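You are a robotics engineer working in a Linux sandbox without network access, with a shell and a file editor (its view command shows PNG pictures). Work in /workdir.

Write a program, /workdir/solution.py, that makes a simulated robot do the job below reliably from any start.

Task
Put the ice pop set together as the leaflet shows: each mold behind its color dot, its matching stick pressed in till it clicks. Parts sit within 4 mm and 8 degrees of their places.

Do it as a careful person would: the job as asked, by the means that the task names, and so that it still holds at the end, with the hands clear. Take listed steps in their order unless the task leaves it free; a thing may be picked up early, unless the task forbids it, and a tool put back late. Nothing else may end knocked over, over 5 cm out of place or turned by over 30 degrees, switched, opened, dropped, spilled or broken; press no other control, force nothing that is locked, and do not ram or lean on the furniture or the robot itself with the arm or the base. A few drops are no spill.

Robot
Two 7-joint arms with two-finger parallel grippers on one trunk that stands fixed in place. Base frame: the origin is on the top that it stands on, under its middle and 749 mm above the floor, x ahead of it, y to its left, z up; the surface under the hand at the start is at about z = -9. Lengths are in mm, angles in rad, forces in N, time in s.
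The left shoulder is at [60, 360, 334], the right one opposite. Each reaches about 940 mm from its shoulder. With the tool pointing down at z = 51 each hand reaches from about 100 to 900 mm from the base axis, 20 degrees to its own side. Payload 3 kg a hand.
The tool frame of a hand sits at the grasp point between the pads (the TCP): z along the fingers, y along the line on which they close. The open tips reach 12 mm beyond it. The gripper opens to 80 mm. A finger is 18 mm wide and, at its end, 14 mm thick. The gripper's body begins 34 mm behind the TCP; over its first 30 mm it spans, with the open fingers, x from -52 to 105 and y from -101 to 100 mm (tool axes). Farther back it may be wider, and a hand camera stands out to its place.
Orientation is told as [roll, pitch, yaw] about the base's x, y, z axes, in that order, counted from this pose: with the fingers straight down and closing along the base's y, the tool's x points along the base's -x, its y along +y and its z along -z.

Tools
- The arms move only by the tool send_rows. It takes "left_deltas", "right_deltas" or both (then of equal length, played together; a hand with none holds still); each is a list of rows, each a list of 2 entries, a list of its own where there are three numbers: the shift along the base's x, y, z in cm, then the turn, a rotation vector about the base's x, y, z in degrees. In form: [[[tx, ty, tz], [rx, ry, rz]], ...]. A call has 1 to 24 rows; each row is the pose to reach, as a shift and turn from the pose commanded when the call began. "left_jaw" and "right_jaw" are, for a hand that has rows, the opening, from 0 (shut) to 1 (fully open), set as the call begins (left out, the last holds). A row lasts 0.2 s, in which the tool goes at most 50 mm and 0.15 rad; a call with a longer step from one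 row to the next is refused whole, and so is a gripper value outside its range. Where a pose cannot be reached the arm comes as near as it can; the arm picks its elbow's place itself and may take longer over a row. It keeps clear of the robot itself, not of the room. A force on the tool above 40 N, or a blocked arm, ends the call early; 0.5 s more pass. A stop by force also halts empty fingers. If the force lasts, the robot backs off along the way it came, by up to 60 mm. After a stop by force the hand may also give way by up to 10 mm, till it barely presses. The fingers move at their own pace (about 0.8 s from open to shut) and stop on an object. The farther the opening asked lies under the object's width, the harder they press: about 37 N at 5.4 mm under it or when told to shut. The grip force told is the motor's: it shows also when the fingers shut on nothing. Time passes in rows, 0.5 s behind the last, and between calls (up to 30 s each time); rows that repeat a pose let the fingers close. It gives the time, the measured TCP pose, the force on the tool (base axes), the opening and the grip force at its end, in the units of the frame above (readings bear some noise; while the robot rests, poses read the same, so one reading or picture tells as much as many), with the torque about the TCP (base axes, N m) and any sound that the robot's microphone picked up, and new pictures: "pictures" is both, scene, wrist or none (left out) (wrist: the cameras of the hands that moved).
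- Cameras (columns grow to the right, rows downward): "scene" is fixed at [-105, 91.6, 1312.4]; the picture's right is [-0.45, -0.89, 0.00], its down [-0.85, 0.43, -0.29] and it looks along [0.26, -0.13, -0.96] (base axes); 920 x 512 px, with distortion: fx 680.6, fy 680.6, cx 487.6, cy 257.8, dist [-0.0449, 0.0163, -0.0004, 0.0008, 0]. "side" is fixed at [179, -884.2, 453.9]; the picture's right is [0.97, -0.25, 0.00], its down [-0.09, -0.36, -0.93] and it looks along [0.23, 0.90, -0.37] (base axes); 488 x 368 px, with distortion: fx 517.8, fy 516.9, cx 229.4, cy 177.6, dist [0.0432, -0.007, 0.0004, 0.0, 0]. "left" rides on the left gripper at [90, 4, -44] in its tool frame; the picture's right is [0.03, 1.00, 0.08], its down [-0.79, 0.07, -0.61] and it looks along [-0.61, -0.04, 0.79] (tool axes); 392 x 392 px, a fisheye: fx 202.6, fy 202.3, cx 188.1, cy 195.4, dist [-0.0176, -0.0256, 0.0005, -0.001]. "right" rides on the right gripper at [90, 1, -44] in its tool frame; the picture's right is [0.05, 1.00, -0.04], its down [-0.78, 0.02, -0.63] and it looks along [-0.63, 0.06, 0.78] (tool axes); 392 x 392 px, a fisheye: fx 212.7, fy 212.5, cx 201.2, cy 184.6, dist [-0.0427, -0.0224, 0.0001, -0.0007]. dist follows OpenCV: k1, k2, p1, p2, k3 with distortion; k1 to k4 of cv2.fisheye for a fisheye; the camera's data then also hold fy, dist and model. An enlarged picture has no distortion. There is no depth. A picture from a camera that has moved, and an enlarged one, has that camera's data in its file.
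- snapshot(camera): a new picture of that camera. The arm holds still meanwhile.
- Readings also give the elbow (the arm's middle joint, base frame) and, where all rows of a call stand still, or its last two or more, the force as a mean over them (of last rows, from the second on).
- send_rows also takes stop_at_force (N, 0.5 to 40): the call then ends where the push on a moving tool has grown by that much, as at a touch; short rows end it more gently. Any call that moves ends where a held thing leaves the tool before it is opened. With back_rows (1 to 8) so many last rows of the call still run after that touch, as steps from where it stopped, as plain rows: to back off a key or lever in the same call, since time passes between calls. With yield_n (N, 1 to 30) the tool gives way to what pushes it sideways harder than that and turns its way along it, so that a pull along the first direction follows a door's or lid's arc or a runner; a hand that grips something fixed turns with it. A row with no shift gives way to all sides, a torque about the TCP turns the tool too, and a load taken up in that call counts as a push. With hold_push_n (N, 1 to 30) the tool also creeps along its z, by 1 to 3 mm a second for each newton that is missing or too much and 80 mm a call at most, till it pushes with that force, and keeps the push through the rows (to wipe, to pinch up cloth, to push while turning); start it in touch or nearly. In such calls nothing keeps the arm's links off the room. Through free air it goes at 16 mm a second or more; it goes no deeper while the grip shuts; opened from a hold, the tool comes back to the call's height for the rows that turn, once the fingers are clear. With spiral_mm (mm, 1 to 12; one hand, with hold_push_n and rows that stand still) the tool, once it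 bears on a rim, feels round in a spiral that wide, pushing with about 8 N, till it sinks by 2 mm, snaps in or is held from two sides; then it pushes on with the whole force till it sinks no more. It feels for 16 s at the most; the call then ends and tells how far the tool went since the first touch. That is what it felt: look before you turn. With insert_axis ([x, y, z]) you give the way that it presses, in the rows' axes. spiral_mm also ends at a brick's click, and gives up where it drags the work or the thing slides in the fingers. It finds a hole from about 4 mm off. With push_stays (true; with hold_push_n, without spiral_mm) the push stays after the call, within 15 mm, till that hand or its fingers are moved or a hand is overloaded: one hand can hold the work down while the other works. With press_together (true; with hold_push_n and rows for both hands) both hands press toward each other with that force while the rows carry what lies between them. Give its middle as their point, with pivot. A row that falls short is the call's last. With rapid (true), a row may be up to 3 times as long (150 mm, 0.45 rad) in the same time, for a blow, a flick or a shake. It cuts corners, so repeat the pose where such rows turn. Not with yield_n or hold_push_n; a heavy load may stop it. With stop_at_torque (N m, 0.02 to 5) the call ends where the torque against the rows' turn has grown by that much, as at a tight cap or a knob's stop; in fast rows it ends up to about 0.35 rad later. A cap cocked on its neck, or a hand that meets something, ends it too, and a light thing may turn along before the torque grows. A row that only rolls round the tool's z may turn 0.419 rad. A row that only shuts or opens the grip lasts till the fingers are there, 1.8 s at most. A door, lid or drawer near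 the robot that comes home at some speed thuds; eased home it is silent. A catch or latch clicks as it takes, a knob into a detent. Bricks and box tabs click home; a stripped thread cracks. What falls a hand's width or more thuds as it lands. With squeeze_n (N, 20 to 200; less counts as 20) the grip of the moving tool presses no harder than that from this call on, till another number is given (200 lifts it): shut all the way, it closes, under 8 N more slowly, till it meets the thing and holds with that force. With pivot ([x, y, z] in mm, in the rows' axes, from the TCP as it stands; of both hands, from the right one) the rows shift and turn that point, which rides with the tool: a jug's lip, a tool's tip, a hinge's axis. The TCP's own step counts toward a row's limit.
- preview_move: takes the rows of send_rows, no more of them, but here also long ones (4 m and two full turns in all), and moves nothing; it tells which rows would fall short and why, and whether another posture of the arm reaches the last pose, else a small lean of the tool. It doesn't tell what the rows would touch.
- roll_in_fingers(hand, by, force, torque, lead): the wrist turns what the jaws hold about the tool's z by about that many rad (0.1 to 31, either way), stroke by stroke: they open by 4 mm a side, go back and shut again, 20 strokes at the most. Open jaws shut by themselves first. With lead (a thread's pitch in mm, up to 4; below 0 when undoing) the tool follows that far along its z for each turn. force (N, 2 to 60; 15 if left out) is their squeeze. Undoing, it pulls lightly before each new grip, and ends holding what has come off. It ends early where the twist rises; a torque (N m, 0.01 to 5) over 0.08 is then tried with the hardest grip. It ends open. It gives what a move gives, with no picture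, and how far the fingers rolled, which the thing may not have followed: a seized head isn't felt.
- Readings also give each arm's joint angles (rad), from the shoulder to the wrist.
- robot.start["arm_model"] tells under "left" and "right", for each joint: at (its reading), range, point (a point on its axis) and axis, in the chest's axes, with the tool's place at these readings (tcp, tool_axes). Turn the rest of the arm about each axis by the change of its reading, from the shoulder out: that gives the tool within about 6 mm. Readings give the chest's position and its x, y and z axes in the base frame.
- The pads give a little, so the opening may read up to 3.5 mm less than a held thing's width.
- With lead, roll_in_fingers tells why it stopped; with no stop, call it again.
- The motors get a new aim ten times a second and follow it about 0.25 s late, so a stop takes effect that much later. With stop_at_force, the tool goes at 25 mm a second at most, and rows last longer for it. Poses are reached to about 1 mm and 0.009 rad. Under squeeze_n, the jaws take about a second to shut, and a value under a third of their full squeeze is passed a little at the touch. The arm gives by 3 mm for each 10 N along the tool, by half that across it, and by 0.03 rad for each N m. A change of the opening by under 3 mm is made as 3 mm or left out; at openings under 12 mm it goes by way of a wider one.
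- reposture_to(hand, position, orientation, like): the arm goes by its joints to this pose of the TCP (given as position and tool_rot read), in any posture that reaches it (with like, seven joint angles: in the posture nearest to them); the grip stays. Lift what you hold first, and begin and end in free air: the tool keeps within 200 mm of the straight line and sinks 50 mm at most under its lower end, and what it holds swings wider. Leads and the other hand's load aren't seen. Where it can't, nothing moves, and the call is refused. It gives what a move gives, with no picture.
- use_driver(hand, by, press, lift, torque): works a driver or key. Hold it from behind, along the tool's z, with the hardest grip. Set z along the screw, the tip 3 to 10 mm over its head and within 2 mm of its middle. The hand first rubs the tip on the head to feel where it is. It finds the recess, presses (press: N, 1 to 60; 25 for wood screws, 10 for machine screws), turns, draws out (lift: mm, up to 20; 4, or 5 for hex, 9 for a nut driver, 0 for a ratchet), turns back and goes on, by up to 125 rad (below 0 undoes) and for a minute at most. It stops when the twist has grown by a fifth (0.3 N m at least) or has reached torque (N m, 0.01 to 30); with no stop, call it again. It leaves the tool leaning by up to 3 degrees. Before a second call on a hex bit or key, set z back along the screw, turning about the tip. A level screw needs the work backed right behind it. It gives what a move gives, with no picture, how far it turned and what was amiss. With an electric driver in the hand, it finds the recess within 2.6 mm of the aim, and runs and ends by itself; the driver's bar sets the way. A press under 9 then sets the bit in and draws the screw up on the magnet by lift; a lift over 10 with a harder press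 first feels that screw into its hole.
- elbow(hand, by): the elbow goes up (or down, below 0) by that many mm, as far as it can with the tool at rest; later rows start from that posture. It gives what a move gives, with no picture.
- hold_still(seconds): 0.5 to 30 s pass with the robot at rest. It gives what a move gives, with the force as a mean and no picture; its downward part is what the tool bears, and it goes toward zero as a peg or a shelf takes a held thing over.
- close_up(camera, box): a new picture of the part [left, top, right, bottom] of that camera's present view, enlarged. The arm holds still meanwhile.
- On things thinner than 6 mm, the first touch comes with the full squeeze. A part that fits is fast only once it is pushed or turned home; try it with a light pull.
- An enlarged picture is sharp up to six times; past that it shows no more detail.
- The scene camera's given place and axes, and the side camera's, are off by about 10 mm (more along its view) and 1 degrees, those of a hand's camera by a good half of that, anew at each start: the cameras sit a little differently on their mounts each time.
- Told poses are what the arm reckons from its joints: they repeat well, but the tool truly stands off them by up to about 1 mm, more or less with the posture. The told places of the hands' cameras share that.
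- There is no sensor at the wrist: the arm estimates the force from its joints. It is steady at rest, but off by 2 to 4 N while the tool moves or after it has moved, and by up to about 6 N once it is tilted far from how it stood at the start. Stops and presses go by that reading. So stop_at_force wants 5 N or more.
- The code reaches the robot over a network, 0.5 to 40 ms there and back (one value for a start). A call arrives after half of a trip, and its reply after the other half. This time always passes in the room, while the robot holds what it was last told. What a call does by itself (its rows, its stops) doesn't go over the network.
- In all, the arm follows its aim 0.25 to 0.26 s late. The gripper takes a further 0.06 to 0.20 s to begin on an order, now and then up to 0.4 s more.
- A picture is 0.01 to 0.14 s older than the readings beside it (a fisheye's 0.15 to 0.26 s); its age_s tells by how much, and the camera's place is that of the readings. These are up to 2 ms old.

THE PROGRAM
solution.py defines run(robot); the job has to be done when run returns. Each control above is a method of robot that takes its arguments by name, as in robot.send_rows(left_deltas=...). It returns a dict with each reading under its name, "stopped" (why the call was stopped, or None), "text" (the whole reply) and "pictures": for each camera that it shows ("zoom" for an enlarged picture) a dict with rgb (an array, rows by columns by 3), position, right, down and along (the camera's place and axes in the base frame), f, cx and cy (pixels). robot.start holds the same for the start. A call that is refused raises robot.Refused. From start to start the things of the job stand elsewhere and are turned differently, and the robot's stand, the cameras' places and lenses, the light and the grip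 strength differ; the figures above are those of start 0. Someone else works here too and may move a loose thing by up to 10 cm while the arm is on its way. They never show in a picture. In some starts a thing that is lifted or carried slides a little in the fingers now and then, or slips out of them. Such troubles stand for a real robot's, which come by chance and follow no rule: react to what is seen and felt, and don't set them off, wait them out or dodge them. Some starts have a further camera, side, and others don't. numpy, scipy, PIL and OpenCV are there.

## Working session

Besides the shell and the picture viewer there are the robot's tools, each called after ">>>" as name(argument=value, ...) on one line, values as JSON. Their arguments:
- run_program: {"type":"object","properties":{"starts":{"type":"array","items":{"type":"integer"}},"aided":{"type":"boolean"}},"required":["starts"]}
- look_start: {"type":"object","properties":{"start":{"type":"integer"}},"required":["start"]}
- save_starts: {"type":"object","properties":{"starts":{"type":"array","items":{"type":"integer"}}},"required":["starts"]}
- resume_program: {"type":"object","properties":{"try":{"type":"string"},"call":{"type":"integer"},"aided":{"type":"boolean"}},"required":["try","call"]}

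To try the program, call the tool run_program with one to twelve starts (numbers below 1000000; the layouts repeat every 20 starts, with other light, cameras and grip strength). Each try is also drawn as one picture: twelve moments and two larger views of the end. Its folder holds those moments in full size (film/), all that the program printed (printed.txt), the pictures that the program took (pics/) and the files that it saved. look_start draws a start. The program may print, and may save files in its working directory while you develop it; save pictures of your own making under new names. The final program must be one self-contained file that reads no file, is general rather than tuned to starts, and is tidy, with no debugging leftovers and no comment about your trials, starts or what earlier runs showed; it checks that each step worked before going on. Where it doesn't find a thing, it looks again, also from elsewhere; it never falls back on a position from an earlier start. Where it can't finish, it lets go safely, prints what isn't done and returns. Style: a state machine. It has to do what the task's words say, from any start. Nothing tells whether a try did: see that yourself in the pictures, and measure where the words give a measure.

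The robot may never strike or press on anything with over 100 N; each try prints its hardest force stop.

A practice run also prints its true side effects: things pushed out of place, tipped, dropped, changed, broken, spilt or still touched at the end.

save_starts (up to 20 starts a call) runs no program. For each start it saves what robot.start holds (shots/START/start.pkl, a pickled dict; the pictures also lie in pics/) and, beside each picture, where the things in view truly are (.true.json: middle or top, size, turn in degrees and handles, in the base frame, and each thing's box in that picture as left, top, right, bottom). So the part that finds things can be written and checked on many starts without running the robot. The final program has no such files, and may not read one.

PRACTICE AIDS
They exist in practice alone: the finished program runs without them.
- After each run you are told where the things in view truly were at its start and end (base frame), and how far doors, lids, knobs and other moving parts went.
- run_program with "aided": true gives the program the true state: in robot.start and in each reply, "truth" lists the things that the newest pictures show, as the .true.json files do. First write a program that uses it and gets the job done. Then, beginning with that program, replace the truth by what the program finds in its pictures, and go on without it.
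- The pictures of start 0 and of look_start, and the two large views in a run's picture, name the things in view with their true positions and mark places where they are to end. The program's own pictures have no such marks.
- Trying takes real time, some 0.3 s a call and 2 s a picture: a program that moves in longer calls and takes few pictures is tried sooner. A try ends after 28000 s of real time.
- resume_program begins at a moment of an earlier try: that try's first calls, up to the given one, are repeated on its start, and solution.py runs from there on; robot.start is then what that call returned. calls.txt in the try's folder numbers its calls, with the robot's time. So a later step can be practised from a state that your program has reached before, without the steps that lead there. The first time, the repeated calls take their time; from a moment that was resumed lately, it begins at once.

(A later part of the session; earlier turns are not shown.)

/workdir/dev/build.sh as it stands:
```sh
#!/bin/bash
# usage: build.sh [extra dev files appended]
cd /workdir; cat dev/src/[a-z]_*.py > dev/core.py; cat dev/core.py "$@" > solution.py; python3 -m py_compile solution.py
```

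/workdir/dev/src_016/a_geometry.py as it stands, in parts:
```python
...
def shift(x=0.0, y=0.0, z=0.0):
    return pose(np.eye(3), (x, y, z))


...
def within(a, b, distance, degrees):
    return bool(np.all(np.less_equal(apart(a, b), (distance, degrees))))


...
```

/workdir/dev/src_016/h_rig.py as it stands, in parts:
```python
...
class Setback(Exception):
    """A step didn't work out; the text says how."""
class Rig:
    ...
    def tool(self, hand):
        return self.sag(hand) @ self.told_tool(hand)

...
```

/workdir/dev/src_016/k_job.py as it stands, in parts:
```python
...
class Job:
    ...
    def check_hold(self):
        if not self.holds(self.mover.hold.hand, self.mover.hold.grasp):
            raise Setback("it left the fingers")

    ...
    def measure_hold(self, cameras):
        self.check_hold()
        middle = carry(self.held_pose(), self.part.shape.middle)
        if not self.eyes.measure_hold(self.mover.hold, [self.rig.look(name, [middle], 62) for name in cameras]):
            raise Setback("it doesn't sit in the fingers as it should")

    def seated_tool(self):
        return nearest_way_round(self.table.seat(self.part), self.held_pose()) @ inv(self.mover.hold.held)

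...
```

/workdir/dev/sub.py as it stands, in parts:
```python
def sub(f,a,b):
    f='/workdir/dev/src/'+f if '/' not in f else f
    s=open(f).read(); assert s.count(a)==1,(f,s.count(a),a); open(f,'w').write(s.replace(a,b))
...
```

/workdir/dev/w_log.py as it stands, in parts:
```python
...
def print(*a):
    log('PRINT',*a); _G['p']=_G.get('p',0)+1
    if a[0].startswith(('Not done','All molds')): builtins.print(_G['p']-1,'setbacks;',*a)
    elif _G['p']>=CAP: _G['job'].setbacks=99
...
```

```bash
cd /workdir && cat dev/src/d_view.py; sed -n 1,150p dev/src/f_parts.py
```

```text
# ---------------------------------------------------------------- pictures

def told_camera(picture):
    return pose(np.column_stack([picture["right"], picture["down"], picture["along"]]), picture["position"])


def raw_pixels(lens, local):
    """Where points given in a camera's frame fall in its plain picture."""
    radius = np.maximum(norm(local[:, :2], axis=1), 1e-9)
    angle = np.minimum(np.arctan2(radius, local[:, 2]), 1.1)
    ideal = angle if lens.get("model") == "fisheye" else np.tan(angle)
    k1, k2 = lens.get("dist", (0, 0))[:2]
    bent = ideal * (1 + k1 * ideal ** 2 + k2 * ideal ** 4)
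    return local[:, :2] * (lens["f"] * bent / radius)[:, None] + (lens["cx"], lens["cy"])


def sample(image, pixels):
    """Values of an image at a 2-D array of pixel positions."""
    return cv2.remap(image, pixels.astype(np.float32), None, cv2.INTER_LINEAR, borderMode=cv2.BORDER_REPLICATE)


def ramp(values, low, high):
    return np.clip((values - low) / (high - low), 0, 1)


def hue_gap(hue, other):
    return abs((hue - other + 180) % 360 - 180)


class View:
    """An enlarged picture with its camera's pose, and the bits of the robot that may be in the way."""

    def __init__(self, name, picture, camera, white, blinds):
        self.rgb = (picture["rgb"] / white).astype(np.float32)
        self.hsv = cv2.cvtColor(cv2.GaussianBlur(self.rgb, (0, 0), 0.8), cv2.COLOR_RGB2HSV)
        self.focal, self.middle = picture["f"], np.array([picture["cx"], picture["cy"]])
        self.name, self.camera, self.blinds = name, camera, blinds

    @property
    def eye(self):
        return self.camera[:3, 3]

    def depth(self, points):
        return np.maximum((points - self.eye) @ self.camera[:3, 2], 1.0)

    def pixels(self, points):
        across = (points - self.eye) @ self.camera[:3, :2]
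        return self.focal * across / self.depth(points)[..., None] + self.middle

    def covers(self, pixels, border=2):
        return ((pixels >= border) & (pixels < np.array(self.rgb.shape[1::-1]) - 1 - border)).all(-1)

    def rays(self, pixels):
        return (pixels - self.middle) / self.focal @ self.camera[:3, :2].T + self.camera[:3, 2]

    def on_level(self, pixels, z):
        rays = self.rays(pixels)
        return self.eye + rays * (z - self.eye[2]) / rays[..., 2:]

    def tint(self, hue, leeway):
        """How strongly each pixel has this hue."""
        hues, saturation, value = np.moveaxis(self.hsv, 2, 0)
        return saturation * ramp(hue_gap(hues, hue), 2.2 * leeway, leeway) * ramp(value, 2, 12)

    def paleness(self):
        return -np.minimum(self.hsv[..., 1], 0.35)


# ---------------------------------------------------------------- finding the parts

def outline(view, pieces, count=160):
    """Points on the visible silhouette of convex pieces, and their outward normals in the picture."""
    polygons = []
    for piece in pieces:
        pixels = view.pixels(piece)
        order = cv2.convexHull(pixels.astype(np.float32), returnPoints=False)[:, 0]
        order = np.r_[order, order[0]]
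        edges = np.diff(pixels[order], axis=0)
        run = np.r_[0, np.cumsum(norm(edges, axis=1))]
        polygons.append((piece[order], pixels[order[1:]], unit(edges[:, ::-1] * (1, -1)), run))
    spacing = sum(polygon[3][-1] for polygon in polygons) / count
    points, normals = [], []
    for own, (loop, _, outward, run) in enumerate(polygons):
        at = np.arange(spacing / 2, run[-1], spacing)
        spots = np.column_stack([np.interp(at, run, loop[:, axis]) for axis in range(3)])
        pixels = view.pixels(spots)
        keep = np.ones(len(at), bool)
        for other, (_, rim, facing_out, _) in enumerate(polygons):
            if other != own:
                keep &= (pixels @ facing_out.T > (rim * facing_out).sum(1)).any(1)
        points.append(spots[keep])
        normals.append(outward[np.searchsorted(run, at) - 1][keep])
    return np.concatenate(points), np.concatenate(normals)


@dataclass
class Sight:
    """A view, an image of it in which one thing is bright, and boxes of what may hide the thing or blend with it."""
    view: View
    image: np.ndarray
    screens: np.ndarray
    alike: np.ndarray


def edge_misses(sight, pieces, reach):
    """Along the silhouette: its points, the way out, how far off the image's edge lies (mm) and how sharp it is."""
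    view = sight.view
    points, normals = outline(view, pieces)
    pixels = view.pixels(points)
    shown = (view.covers(pixels, 4) & ~hidden(view.eye, points, joined([view.blinds, sight.screens]))
             & ~hidden(view.eye, 3 * points - 2 * view.eye, sight.alike))
    points, normals, pixels = points[shown], normals[shown], pixels[shown]
    if not shown.any():
        return points, points, np.zeros(0), np.zeros(0)
    grain = view.depth(points) / view.focal
    pitch = np.maximum(reach / 8 / grain, 0.7)

    def across(image, steps):
        return sample(image, pixels[:, None] + (normals * pitch[:, None])[:, None] * steps[..., None])

    profile = across(sight.image, np.arange(-10.5, 11))
    means = (profile[:, :-2] + profile[:, 1:-1] + profile[:, 2:]) / 3
    drop = means[:, :-3] - means[:, 3:]
    steps = np.arange(-8, 9)
    best = (drop * (1 - 0.5 * (steps / 8) ** 2)).argmax(1)
    # The edge lies where the colors of its two sides are mixed half and half.
    place = steps[best]
    for _ in range(2):
        colors = across(view.rgb, place[:, None] + np.arange(-4.5, 5))
        colors -= colors[:, -2:].mean(1, keepdims=True)
        contrast = colors[:, :2].mean(1, keepdims=True)
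        shares = (colors[:, 2:-2] * contrast).sum(2) / ((contrast ** 2).sum(2) + 1)
        place = place + np.clip(shares, 0, 1).sum(1) - 3
    slant = (normals * (pixels - view.middle)).sum(1, keepdims=True) / view.focal
    outward = np.hstack([normals, -slant]) @ view.camera[:3, :3].T
    return points, outward, place * pitch * grain, drop[np.arange(len(best)), best]


def fit(shape, guess, sights, frame, spread, reach=10.0):
    """Refines a pose till the silhouette meets the edges.  Gives the pose and the share of the silhouette that does.

    `spread` tells how far the pose may shift and turn along the axes of `frame`.
    """
    moved, spread, support = np.zeros(6), np.array(spread), 0.0
    grain = max(sight.view.depth(guess[:3, 3]) / sight.view.focal for sight in sights)
    for span in np.r_[reach, np.geomspace(reach, 2, 8)]:
        place = frame @ nudge(moved) @ inv(frame) @ guess
        pieces = [carry(place, piece) for piece in shape.pieces]
        points, outward, misses, sharpness = map(np.concatenate, zip(*(edge_misses(s, pieces, span) for s in sights)))
        if len(points) < 15:
            return guess, 0.0
        outward = outward @ frame[:3, :3]
        effect = np.hstack([outward, np.cross(carry(inv(frame), points) - moved[:3], outward)])
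        step = np.zeros(6)
        for slack in (span, span / 2, span / 2.5):
            weights = 0.5 * ramp(sharpness, 0.04, 0.25) / (1 + ((misses - effect @ step) / slack) ** 2) ** 2
            step = np.linalg.solve(effect.T @ (effect * weights[:, None]) + np.diag(spread ** -2.0),
                                   effect.T @ (weights * misses) - moved / spread ** 2)
        moved += step
        support = np.mean(ramp(abs(misses - effect @ step) - grain / 2, 1.5, 0.5) * ramp(sharpness, 0.03, 0.1))
    return frame @ nudge(moved) @ inv(frame) @ guess, support


PATCH_PITCH, PATCH_SIZE = 2.0, 80


@dataclass
class Patch:
    """A patch of color as it falls on a level plane from the camera's eye, cut out round its middle."""
    eye: np.ndarray
    middle: np.ndarray
    mask: np.ndarray

    def match(self, pieces):
        """How well the pieces' silhouette covers the patch, and the shift that lays it there."""
        flats = [self.eye + (piece - self.eye) * (self.middle - self.eye)[2] / (piece - self.eye)[:, 2:]
                 for piece in pieces]
        canvas = np.zeros_like(self.mask)
        for flat in flats:
            cells = (flat - self.middle)[:, 1::-1] / PATCH_PITCH + (PATCH_SIZE - 1) / 2
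            cv2.fillConvexPoly(canvas, cv2.convexHull(np.round(cells).astype(np.int32)), 1.0)
        moments = cv2.moments(canvas + 1e-6)
        centre = np.array([moments["m10"], moments["m01"]]) / moments["m00"]
        canvas = cv2.getRectSubPix(canvas, canvas.shape, centre)
        offset = ((PATCH_SIZE - 1) / 2 - centre[::-1]) * PATCH_PITCH
        return np.minimum(canvas, self.mask).sum() / np.maximum(canvas, self.mask).sum(), offset


def find_patches(sight, centre, reach, decoys):
    """The sharply bounded patches of about a part's size within reach of `centre`, but for those on the decoys."""
    view = sight.view
    span = np.arange(-reach, reach, PATCH_PITCH)
    pixels = view.pixels((grid(span, span, [0]) + centre).reshape(len(span), len(span), 3))
    top = sample(sight.image, pixels) * view.covers(pixels)
    for points in (corners([decoy]) for decoy in decoys):
        rays = points - view.eye
        flat = view.eye + rays * (centre - view.eye)[2] / np.minimum(rays[:, 2:], -20)
        cv2.fillConvexPoly(top, cv2.convexHull(np.int32((flat - centre + reach)[:, 1::-1] / PATCH_PITCH)), 0.0)
    window = np.ones((3, 3), np.uint8)
    contrast = cv2.morphologyEx(top, cv2.MORPH_GRADIENT, window)
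    found = []
    for level in (0.15, 0.3, 0.45, 0.57, 0.67, 0.75, 0.82):
        solid = ndimage.binary_fill_holes(top > level).astype(np.uint8)
        count, labels, stats, middles = cv2.connectedComponentsWithStats(solid, connectivity=4)
        rims = solid > cv2.erode(solid, window)
        for label in range(1, count):
            area = stats[label, 4] * PATCH_PITCH ** 2
            if 500 < area < 9000 and np.mean(top[labels == label] > level) > 0.6:
                sharpness = np.percentile(contrast[rims & (labels == label)], 25)
                middle = centre + np.r_[middles[label, ::-1] * PATCH_PITCH - reach, 0]
                if sharpness > 0.12:
                    mask = cv2.getRectSubPix((labels == label).astype(np.float32), (PATCH_SIZE,) * 2, middles[label])
                    found.append((sharpness, Patch(view.eye, middle, mask)))
    patches = []
    for _, patch in sorted(found, key=lambda entry: -entry[0]):
        if not any(norm(patch.middle - other.middle) < 4 and 0.75 < patch.mask.sum() / other.mask.sum() < 1.33
                   for other in patches):
            patches.append(patch)
```

```bash
cd /workdir && grep -A45 "PRINT red" runs/016_start23/log.txt | grep -v search | cut -c1-200; echo; grep -B22 -A40 "PRINT purple" runs/016_start25/log.txt | grep -v search | cut -c1-220; echo; grep -B1 -A45 "PRINT blue" runs/016_start27/log.txt | grep -v search| cut -c1-330
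```

```text
 138.6 PRINT red mold, set_in: it met something on its way in
 138.6 == RECOVER red mold call 88
 139.5     send left [200.5 -74.1  88. ] off [-0. -0.  0.] gap 29.2 F [ 0.5 -0.7  1.3]   
 142.6     send left [200.8 -74.4 204.2] off [0.2 0.  0.3] gap 29.2 F [ 0.5  0.5 -0.2]   
 142.6 == SURVEY red mold call 91
 151.7   stand 26 True [] [ 271.5 -105.    44.6] 2.2 ('TRUE', [271.0, -104.0], 2.0)
 151.7 == ROUTE red mold call 98
 151.7 == CARRY red mold call 98
 166.5   watch True [-136.2 -251.7 -178.9]
 167.4   stand 29 True [0.77] [ 271.5 -104.7   44.6] 2.2 ('TRUE', [271.0, -104.0], 2.0)
 167.4 == SET_IN red mold call 105
 167.4   hold left [31, 32] [0.99] [-3.7  0.1  7.9] [-0.2  0.1 -0.7] ERR [ 0.  -0.4  0.5] tilt 0/0
 168.7     send left [196.9 -74.7 194.6] off [ 0.  -0.2 -0.1] gap 29.2 F [ 0.8  0.8 -1.1]   
 171.2     send left [196.7 -74.2 144.3] off [-0.2  0.2 -0.4] gap 29.2 F [1.4 0.6 0.4]   
 174.1     send left [197.2 -74.6  89.2] off [ 0.4 -0.2  0.5] gap 29.2 F [ 0.  -0.6  3.2]   
 178.2 == CHECK red mold call 113
 178.2   refit red mold [33, 34] [0.96] [0.6 2. ] ERR [-0.4  0.5  0.7] tilt 2/0
 178.2 == CHOOSE red mold call 115
 178.2   plan yellow mold cost 9.5 left z -26 w 45 open 58 tilt 4 lift 110 [-0.3  0.2  0.8  2.5  2.7 -0.5 -2. ]
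 178.2   plan orange mold cost 9.6 left z -26 w 45 open 58 tilt 4 lift 110 [ 1.  -0.2 -0.   2.9 -0.2  0.4  1.3]
 178.2 == APPROACH yellow mold call 115
 178.2   plan yellow mold cost 9.5 left z -26 w 45 open 58 tilt 4 lift 110 [-0.3  0.2  0.8  2.5  2.7 -0.5 -2. ]
 190.4     posture off left [0.7 0.  0.3 2.5 0.9 0.3 0.2] [ 1.1  0.  -0.1  2.5  0.9  0.3  0.2]
 195.7   refit purple mold [35] [0.92] [1.1 0.1] ERR [ 0.6  0.2 -0.3] tilt 86/86
 195.7   refit green mold [35] [0.83] [3.3 1.4] ERR [ 2.9 -0.7 -0.4] tilt 86/86
 195.7   refit yellow mold [35] [0.92] [1.5 1.4] ERR [ 1.5 -0.3 -0.4] tilt 86/86
 195.7 == PICK yellow mold call 122
 195.7   plan yellow mold cost 9.2 left z -26 w 45 open 58 tilt 4 lift 110 [-0.3  0.2  0.8  2.5  2.7 -0.5 -2. ]
 201.0   refit yellow mold [36] [0.92] [0.3 0. ] ERR [ 1.7  0.  -0.3] tilt 86/86

 339.4     send left [359.6 409.5 122.1] off [0.5 0.1 0.6] gap 38.8 F [ 1.9 -0.5 -0.2]   
 340.8     send left [380.2 400.6 121.7] off [-0.  -0.3  0.5] gap 38.8 F [-1.  -0.7 -0.5]   
 342.2     send left [399.9 393.1 122.2] off [ 0.1 -0.1  0.5] gap 38.8 F [1.2 0.7 0.7]   
 343.6     send left [417.4 385.6 123.2] off [-0.5 -0.5  0.4] gap 38.8 F [ 1.4 -1.   0.5]   
 344.8     send left [434.2 379.1 124.5] off [ 0.1 -0.4  0.1] gap 38.8 F [2.6 0.4 1.4]   
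 345.9     send left [448.7 373.  126. ] off [ 0.1 -0.4 -0.3] gap 38.8 F [1.6 0.2 1.2]   
 345.9 REFUSED reposture_to it found no way there; nothing moved
 347.3     send left [465.1 361.1 128.5] off [-0.6 -0.1 -0.2] gap 38.8 F [ 3.2  0.7 -0.4]   
 348.6     send left [479.7 351.5 132.3] off [-0.5 -0.3  0.3] gap 38.8 F [ 1.6 -0.5 -0.5]   
 349.6     send left [491.9 344.7 135.2] off [ 0.5  0.1 -0. ] gap 38.8 F [ 3.  -1.1  0.1]   
 350.6     send left [498.7 338.8 137.8] off [-0.3 -0.4 -0. ] gap 38.8 F [ 1.3 -1.5  0.5]   
 351.3     send left [503.3 334.2 140.1] off [ 0.2 -0.5  0.5] gap 38.8 F [ 2.5  0.  -0.6]   
 352.0     send left [504.4 330.7 140.4] off [0.8 0.3 0.1] gap 38.8 F [ 2.7 -1.4  0. ]   
 352.8     send left [500.3 325.8 140.1] off [-0.3  0.   0.1] gap 38.8 F [0.6 0.4 1. ]   
 353.6     send left [494.5 320.7 139.2] off [0.1 0.6 0.4] gap 38.8 F [2.3 1.  0.1]   
 353.6 REFUSED reposture_to it found no way there; nothing moved
 356.5     send left [529.2 272.6 132.3] off [0.2 0.7 0.1] gap 38.8 F [ 1.7 -0.1 -0.3]   
 358.8     send left [559.6 242.5 140.3] off [ 0.2 -0.2  0.7] gap 38.8 F [ 2.  -1.5  0.4]   
 360.3     send left [579.7 232.9 151.3] off [0.8 0.2 0.5] gap 38.8 F [1.3 0.2 1.7]   
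 361.2     send left [582.3 235.4 157.9] off [ 0.1 -0.  -0.3] gap 38.8 F [ 2.4  0.1 -0.4]   
 362.3     send left [567.3 241.  158.9] off [ 0.2 -0.2  0. ] gap 38.8 F [ 1.7 -0.1 -0.6]   
 363.2     send left [558.1 242.4 157.3] off [23.4  1.3  3. ] gap 38.8 F [ 1.6 -0.4  1. ] NOT REACHED  ['left hand out of reach, approached as far as the arm can: row 1 (row 1: joint 6, 7 at its end (1 is at the shoulder
 363.2 PRINT purple mold, hand_over: the left arm was stopped on its way
 363.2 == RECOVER purple mold call 236
 364.2     send left [558.  242.2 157.1] off [-0.1 -0.2 -0.2] gap 38.8 F [ 1.6 -0.2  0.8]   
 366.0     send left [556.5 242.8 167.4] off [ -1.5   0.6 -40.8] gap 38.8 F [ 1.2 -0.4  0.8] NOT REACHED  ['left hand out of reach, approached as far as the arm can: row 2 (row 2: joint 6, 7 at its end (1 is at the shoul
 366.0 == SURVEY purple mold call 239
 374.7   stand 54 True [] [364.5  93.7  43.5] -74.3 ('TRUE', [364.0, 92.0], -74.0)
 374.7 == ROUTE purple mold call 247
 374.7 == HAND_OVER purple mold call 247
 386.8   hold left [57, 58] [0.87] [ 0.8 -0.3  0.4] [-0.1 -1.6 -0.3] ERR [-0.8 -0.5  0. ] tilt 49/50
 391.8     send right [345.7 -17.5 246.5] off [-0.1 -0.3  0.4] gap 26.4 F [ 0.9 -2.6 -0.1]   
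 395.2   hold right [59, 60] [0.96] [-0.3  0.1  1.1] [-0.7  0.1 -0.4] ERR [ 0.2  0.3 -0.2] tilt 50/50
 395.2 == ROUTE purple mold call 261
 395.2 == CARRY purple mold call 261
 407.1   watch True [ -72.4 -290.3 -178.1]
 408.0   stand 61 True [0.77] [363.3  91.5  43.5] -73.7 ('TRUE', [364.0, 92.0], -74.0)
 408.0 == SET_IN purple mold call 269
 408.0   hold right [63, 64] [0.93] [-0.2  0.   0.4] [-0.6 -0.1  0.3] ERR [ 0.  -0.5  0.2] tilt 0/0
 409.3     send right [352.2  23.  182.9] off [-0.2  0.   0.3] gap 26.4 F [ 1.   0.3 -0.1]   
 411.8     send right [352.1  22.9 132.4] off [-0.3 -0.  -0.2] gap 26.4 F [ 0.7 -0.1 -0.9]   
 414.7     send right [352.5  23.1  76.8] off [0.1 0.2 0.1] gap 26.4 F [ 1.4 -0.2 -0.3]   
 418.9 == CHECK purple mold call 277
 418.9   refit purple mold [65, 66] [0.96] [0.4 0.9] ERR [0.2 0.2 0.8] tilt 1/0
 418.9 == CHOOSE purple mold call 279
 418.9   plan blue mold cost 12.4 right z -40 w 40 open 53 tilt 4 lift 110 [ 0.8  0.6  0.4  1.8 -0.4  0.8  1.1]
 418.9   plan green mold cost 10.6 left z -40 w 40 open 53 tilt 4 lift 110 [-0.1 -0.1 -0.1  2.7 -0.1  0.5 -3.5]
 418.9 == APPROACH green mold call 279
 418.9   plan green mold cost 10.6 left z -40 w 40 open 53 tilt 4 lift 110 [-0.1 -0.1 -0.1  2.7 -0.1  0.5 -3.5]
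 430.3   refit green mold [67] [0.94] [4.1 1.6] ERR [-1.  -0.2  0.1] tilt 86/86
 430.3 == PICK green mold call 285

 463.8     send left [336.4 386.2  63.6] off [ 2.8  0.1 37.4] gap 55.0 F [ 0.  -0.2  1.5] NOT REACHED  ["left hand out of reach, approached as far as the arm can: row 1 (row 1: the arm would meet the robot's body; short by 7.0 mm and 0.0 rad)"]
 463.8 PRINT blue mold, pick: the fingers met something on their way
 463.8 == RECOVER blue mold call 299
 468.7 == SURVEY blue mold call 302
 473.9   stand 68 True [] [236.9  26.4  47.7] 23.2 ('TRUE', [237.0, 27.0], 23.0)
 473.9 == CHOOSE blue mold call 308
 473.9   plan purple mold cost 19.5 left z -51 w 42 open 55 tilt 11 lift 63 [ 0.8  0.3 -1.   2.8 -2.7 -0.4 -0.6]
 473.9   plan blue mold cost 13.9 right z -26 w 43 open 56 tilt 4 lift 110 [ 1.   1.2  0.5  0.8 -0.4  1.3 -1.8]
 473.9 == APPROACH blue mold call 308
 473.9   plan blue mold cost 13.9 right z -26 w 43 open 56 tilt 4 lift 110 [ 1.   1.2  0.5  0.8 -0.4  1.3 -1.8]
 494.6   refit purple mold [71] [0.88] [0.5 1. ] ERR [-1.1 -0.   0.1] tilt 86/86
 494.6   refit blue mold [71] [0.89] [1.2 0.4] ERR [-2.   0.4  0.1] tilt 86/86
 494.6 == PICK blue mold call 315
 494.6   plan blue mold cost 13.7 right z -26 w 43 open 56 tilt 4 lift 110 [ 1.   1.2  0.5  0.8 -0.4  1.3 -1.8]
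 499.1   refit blue mold [72] [0.96] [0.3 0.1] ERR [-1.9  0.5  0.2] tilt 86/86
 503.9     send right [315.4 385.7  27.5] off [-0.2 -0.2  0.3] gap 44.0 F [-2.  -0.6  0.1]   
 505.1     send right [315.9 386.   51.9] off [ 0.2  0.2 -0.3] gap 44.0 F [-0.8 -0.6  0.1]   
 506.7     send right [315.9 385.9 137.4] off [0.2 0.1 0.2] gap 44.0 F [-2.   0.7 -1.7]   
 506.7 == ROUTE blue mold call 324
 506.7 == HAND_OVER blue mold call 324
 517.1   hold right [73, 74] [0.97] [ 2.  -0.5  0.1] [ 0.2 -0.1  0.4] ERR [0.4 0.3 0.3] tilt 50/50
 522.3     send left [341.4  10.  237. ] off [-0.5 -0.1 -0.2] gap 28.4 F [-0.5  2.5  0.9]   
 525.6   hold left [75, 76] [0.92] [-0.3 -0.2 -0.4] [-0.  -0.2  0. ] ERR [0.2 0.4 0.3] tilt 51/51
 525.6 == ROUTE blue mold call 339
 525.6 == CARRY blue mold call 339
 537.9   watch True [ -43.4  275.7 -169.1]
 538.8   stand 77 True [0.78] [236.   27.8  47.7] 22.4 ('TRUE', [237.0, 27.0], 23.0)
 538.8 == SET_IN blue mold call 347
 538.8   hold left [79, 80] [0.94] [-0.8 -0.1 -0.1] [ 0.3 -0.2  0.1] ERR [-0.4  0.3  0.1] tilt 0/0
 540.1     send left [249.1  -1.1 189.3] off [ 0.1  0.  -0. ] gap 28.4 F [-0.5 -0.8  1.1]   
 542.6     send left [248.7  -1.4 139. ] off [-0.3 -0.3 -0.3] gap 28.4 F [-0.4 -1.2  2. ]   
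 545.6     send left [249.4  -1.4  83. ] off [ 0.3 -0.2 -0.3] gap 28.4 F [-0.6  0.7  2.1]   
 549.8 == CHECK blue mold call 355
```

```bash
cd /workdir && for d in runs/016_*; do echo $d $(grep -c REFUSED $d/log.txt) $(grep -c "NOT REACHED" $d/log.txt) $(grep -c "out of reach" $d/log.txt) $(grep -c "posture off" $d/log.txt) $(grep -c "LAY_DOWN" $d/log.txt) $(grep -c "watch False" $d/log.txt); done; grep -h "  hold " runs/016_*/log.txt | python3 -c "
import sys,re
import numpy as np
for l in sys.stdin:
    a=re.findall(r'\[([^\]]*)\]',l)
    d=np.array(a[2].split(),float); r=np.array(a[3].split(),float)
    if abs(d).max()>2.5 or abs(r).max()>3: print(l[:160].rstrip())
"
```

```text
runs/016_start21 0 7 0 0 3 0
runs/016_start23 0 6 0 1 0 0
runs/016_start24 0 6 0 1 0 0
runs/016_start25 3 8 2 1 1 0
runs/016_start27 5 7 1 0 2 0
runs/016_start29 1 6 0 0 1 0
 364.3   hold left [49, 50] [0.95] [1.2 0.1 3. ] [ 0.7 -0.5 -0.1] ERR [-0.4 -0.6  0.1] tilt 50/50
 647.2   hold left [87, 88] [0.93] [ 3.7 -0.2  3.2] [ 0.4 -0.5 -1.2] ERR [-0.5  0.2  0.4] tilt 50/51
 167.4   hold left [31, 32] [0.99] [-3.7  0.1  7.9] [-0.2  0.1 -0.7] ERR [ 0.  -0.4  0.5] tilt 0/0
 218.5   hold left [37, 38] [0.98] [-2.6  0.   0.2] [-0.3 -1.1 -0.2] ERR [-0.1 -0.6 -0.5] tilt 44/43
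 454.4   hold right [73, 74] [0.97] [-5.7 -0.   0.3] [ 0.1  2.1 -0.2] ERR [ 0.5 -0.4 -0.2] tilt 52/53
 160.6   hold left [29, 30] [0.36, 0.38, 0.35, 0.35, 0.36, 0.85] [-0.5  0.4 16.4] [-0.5  1.4  0.3] ERR [ 0.4  0.4 -0.9] tilt 51/51
  90.8   hold left [17, 18] [0.98] [-5.6 -0.3  0.3] [-0.   1.2 -0.3] ERR [-0.7 -0.4  0.3] tilt 52/52
 561.7   hold right [83, 84] [0.99] [-3.  -0.   1.6] [-0.1  0.1 -0. ] ERR [ 0.3  0.2 -0.4] tilt 50/51
 578.1   hold left [79, 80] [0.87] [ 3.7 -0.2  2.1] [-0.1 -0.8 -0.4] ERR [-0.1  0.3 -0.7] tilt 44/45
```

```bash
cd /workdir && grep -l "0.4 16.4" runs/016_*/log.txt; grep -h -B22 -A22 "0.4 16.4" runs/016_*/log.txt | grep -v search | cut -c1-180; grep -h -B12 -A3 "5.7 -0.   0.3\|5.6 -0.3  0.3" runs/016_*/log.txt | grep -v search | cut -c1-180
```

```text
runs/016_start24/log.txt
 117.0   stand 21 True [0.82] [291.5  -1.7  45.1] 4.3 ('TRUE', [291.0, -2.0], 4.0)
 117.0 == SET_IN yellow mold call 83
 117.0   hold right [23, 24] [0.95] [-0.2 -0.2 -0. ] [-1.2  0.   0.4] ERR [ 0.2  0.2 -0.2] tilt 0/0
 118.5     send right [358.4  36.1 187.5] off [ 0.2  0.2 -0.4] gap 30.0 F [0.6 0.2 2. ]   
 121.0     send right [358.3  35.5 137.9] off [ 0.1 -0.4  0. ] gap 30.0 F [0.1 1.7 1.9]   
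 124.0     send right [358.8  36.4  82.4] off [0.6 0.5 0.5] gap 30.0 F [-0.3  1.2  1.4]   
 128.2 == CHECK yellow mold call 91
 128.2   refit yellow mold [25, 26] [0.95] [0.9 1.3] ERR [ 0.2 -1.1  0.8] tilt 1/0
 128.2 == CHOOSE yellow mold call 93
 128.2   plan orange mold cost 6.2 left z -45 w 44 open 51 tilt 4 lift 110 [ 0.4 -0.   0.   2.8  0.1  0.5 -2.6]
 128.2 == APPROACH orange mold call 93
 128.2   plan orange mold cost 6.2 left z -45 w 44 open 51 tilt 4 lift 110 [ 0.4 -0.   0.   2.8  0.1  0.5 -2.6]
 139.9   refit blue mold [27] [0.64] [0.9 1. ] ERR [-1.1 -0.2 -0.8] tilt 86/86
 139.9   refit orange mold [27] [0.92] [1.5 0.3] ERR [-2.1 -0.4 -0.9] tilt 86/86
 139.9 == PICK orange mold call 99
 139.9   plan orange mold cost 6.2 left z -45 w 44 open 51 tilt 4 lift 110 [ 0.4 -0.   0.   2.8  0.1  0.5 -2.6]
 143.5   refit orange mold [28] [0.97] [0.8 0.1] ERR [-1.3 -0.4 -0.8] tilt 86/86
 148.3     send left [403.7 224.9  14.6] off [-0.4  0.6 -0.1] gap 44.8 F [ 1.2  0.1 -0.7]   
 150.0     send left [404.1 224.   39.4] off [-0.  -0.3 -0.3] gap 43.2 F [2.1 1.4 1.1]   
 151.5     send left [403.3 224.2 124.9] off [-0.7 -0.1  0.2] gap 43.2 F [2.2 0.2 0.5]   
 151.5 == ROUTE orange mold call 107
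 151.5 == HAND_OVER orange mold call 107
 160.6   hold left [29, 30] [0.36, 0.38, 0.35, 0.35, 0.36, 0.85] [-0.5  0.4 16.4] [-0.5  1.4  0.3] ERR [ 0.4  0.4 -0.9] tilt 51/51
 166.4     send right [340.8 -28.2 236. ] off [0.3 0.2 0.1] gap 30.5 F [-1.2  1.6  0.2]   
 169.6   hold right [31, 32] [0.94] [ 0.8  0.1 -0.6] [ 0.3 -0.1  0.1] ERR [ 0.3  1.1 -0.4] tilt 51/51
 169.6 == ROUTE orange mold call 121
 169.6 == CARRY orange mold call 121
 181.1   watch True [ -90.6  278.3 -174.8]
 182.0   stand 33 True [0.8] [290.9  -1.5  45.1] 4.3 ('TRUE', [291.0, -2.0], 4.0)
 182.0 == SET_IN orange mold call 129
 182.0   hold right [35, 36] [0.96] [ 0.9  0.2 -0.4] [ 0.6 -0.3  0.4] ERR [-0.1  0.5 -1.2] tilt 0/0
 183.3     send right [290.1  30.5 188. ] off [ 0.4 -0.2  0.5] gap 30.5 F [0.2 1.3 1.8]   
 185.8     send right [289.7  30.6 137.1] off [-0.  -0.1 -0.4] gap 30.5 F [-0.6  1.4  1.5]   
 189.0     send right [289.6  31.3  81.5] off [-0.1  0.6 -0. ] gap 30.5 F [0.9 1.2 1.8]   
 193.0 == CHECK orange mold call 137
 193.0   refit orange mold [37, 38] [0.96] [1.  0.6] ERR [-0.7 -0.7  0.8] tilt 1/0
 193.0 == CHOOSE orange mold call 139
 193.0   plan red mold cost 9.9 left z -26 w 45 open 58 tilt 4 lift 110 [-1.5  0.2  2.   2.8  2.6 -0.4 -2.2]
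 193.0 == APPROACH red mold call 139
 193.0   plan red mold cost 9.9 left z -26 w 45 open 58 tilt 4 lift 110 [-1.5  0.2  2.   2.8  2.6 -0.4 -2.2]
 215.2   refit purple mold [39] [0.68] [2.9 0.6] ERR [ 1.4 -0.1 -0.9] tilt 86/86
 215.2   refit green mold [39] [0.91] [0.7 0.3] ERR [ 0.8 -1.8 -0.9] tilt 86/86
 215.2   refit red mold [39] [0.96] [1.6 0.1] ERR [ 2.2 -1.  -1. ] tilt 86/86
 215.2 == PICK red mold call 146
 215.2   plan red mold cost 9.7 left z -26 w 45 open 58 tilt 4 lift 110 [-1.5  0.2  2.   2.8  2.6 -0.4 -2.2]
 398.8   plan green mold cost 7.8 right z -55 w 43 open 56 tilt 4 lift 110 [ 1.1  0.5  0.   2.  -0.1  0.7  1.3]
 398.8 == APPROACH green mold call 261
 398.8   plan green mold cost 7.8 right z -55 w 43 open 56 tilt 4 lift 110 [ 1.1  0.5  0.   2.  -0.1  0.7  1.3]
 429.1   refit green mold [71] [0.94] [0.6 0.1] ERR [ 1.6 -0.3 -0.3] tilt 86/86
 429.1 == PICK green mold call 268
 429.1   plan green mold cost 7.6 right z -55 w 43 open 56 tilt 4 lift 110 [ 1.1  0.5  0.   2.  -0.1  0.7  1.3]
 435.3   refit green mold [72] [0.99] [0.3 0.3] ERR [ 1.6 -0.3 -0.2] tilt 86/86
 439.9     send right [357.3 182.4  16.7] off [ 0.2  0.  -0.1] gap 42.9 F [-2.8 -0.9  0.3]   
 441.1     send right [357.1 182.   41.8] off [ 0.  -0.3 -0. ] gap 42.9 F [-0.9  0.6 -0.9]   
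 442.6     send right [357.2 182.  127. ] off [ 0.2 -0.2  0.2] gap 42.9 F [-0.5 -0.6  0.9]   
 442.6 == ROUTE green mold call 276
 442.6 == HAND_OVER green mold call 276
 454.4   hold right [73, 74] [0.97] [-5.7 -0.   0.3] [ 0.1  2.1 -0.2] ERR [ 0.5 -0.4 -0.2] tilt 52/53
 459.3     send left [346.8  25.8 250.1] off [-0.2  0.4  0.3] gap 29.2 F [-0.2  1.9  3. ]   
 462.6   hold left [75, 76] [0.84] [-0.4 -0.1 -0. ] [0.  0.3 0. ] ERR [ 0.6 -0.4  0.6] tilt 52/53
 462.6 == ROUTE green mold call 290
--
  68.5   refit orange mold [15] [0.83] [2.1 0. ] ERR [ 1.3 -0.2  0.2] tilt 86/86
  68.5   refit red mold [15] [1.0] [1.8 0.8] ERR [0.4 0.4 0.2] tilt 86/86
  68.5   refit green mold [15] [0.81] [3.2 1.7] ERR [0.3 0.1 0.2] tilt 86/86
  68.5   refit yellow mold [15] [0.78] [2.5 0.2] ERR [ 1.1 -0.   0.2] tilt 86/86
  68.5 == PICK yellow mold call 52
  68.5   plan yellow mold cost 6.2 left z -50 w 39 open 52 tilt 4 lift 110 [-0.2 -0.2  0.2  3.   0.1  0.3  0.1]
  73.4   refit yellow mold [16] [0.94] [0.6 0.2] ERR [ 0.6 -0.1  0.3] tilt 86/86
  78.1     send left [406.4 379.1  18.5] off [-0.2  0.1  0. ] gap 38.8 F [ 1.2 -0.6  1.4]   
  79.3     send left [406.2 379.2  43.6] off [-0.4  0.1  0.1] gap 38.8 F [1.2 0.9 0.5]   
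  80.8     send left [406.2 379.4 128.4] off [-0.4  0.4 -0.1] gap 38.8 F [1.1 0.6 0.1]   
  80.8 == ROUTE yellow mold call 61
  80.8 == HAND_OVER yellow mold call 61
  90.8   hold left [17, 18] [0.98] [-5.6 -0.3  0.3] [-0.   1.2 -0.3] ERR [-0.7 -0.4  0.3] tilt 52/52
  95.7     send right [346.5 -23.1 249.3] off [0.3 0.2 0. ] gap 26.4 F [ 0.9 -2.9  0.5]   
  98.9   hold right [19, 20] [0.93] [ 0.2 -0.  -0.1] [-0.5 -0.1  0.2] ERR [-0.5 -0.1  0.5] tilt 52/52
  98.9 == ROUTE yellow mold call 75
```

```bash
cd /workdir/dev && cat sub.py && python3 - <<'E'
from sub import *
sub('k_job.py','''        self.check_hold()
        if not within(goal, rig.tool(hand), 6, 5):
            raise Setback("it met something on its way in")
''','''        self.check_hold()
        if not within(goal, rig.tool(hand), 6, 5):
            self.measure_hold(self.watchers)
            if not within(shift(z=depth) @ self.seated_tool(), rig.tool(hand), 4, 5):
                raise Setback("it met something on its way in")
''')
E
./build.sh dev/w_log.py
```

```text
def sub(f,a,b):
    f='/workdir/dev/src/'+f if '/' not in f else f
    s=open(f).read(); assert s.count(a)==1,(f,s.count(a),a); open(f,'w').write(s.replace(a,b))
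def between(f,a,b,new):
    f='/workdir/dev/src/'+f if '/' not in f else f
    s=open(f).read(); i=s.index(a); j=s.index(b,i+1) if b else len(s); open(f,'w').write(s[:i]+new+s[j:])
```

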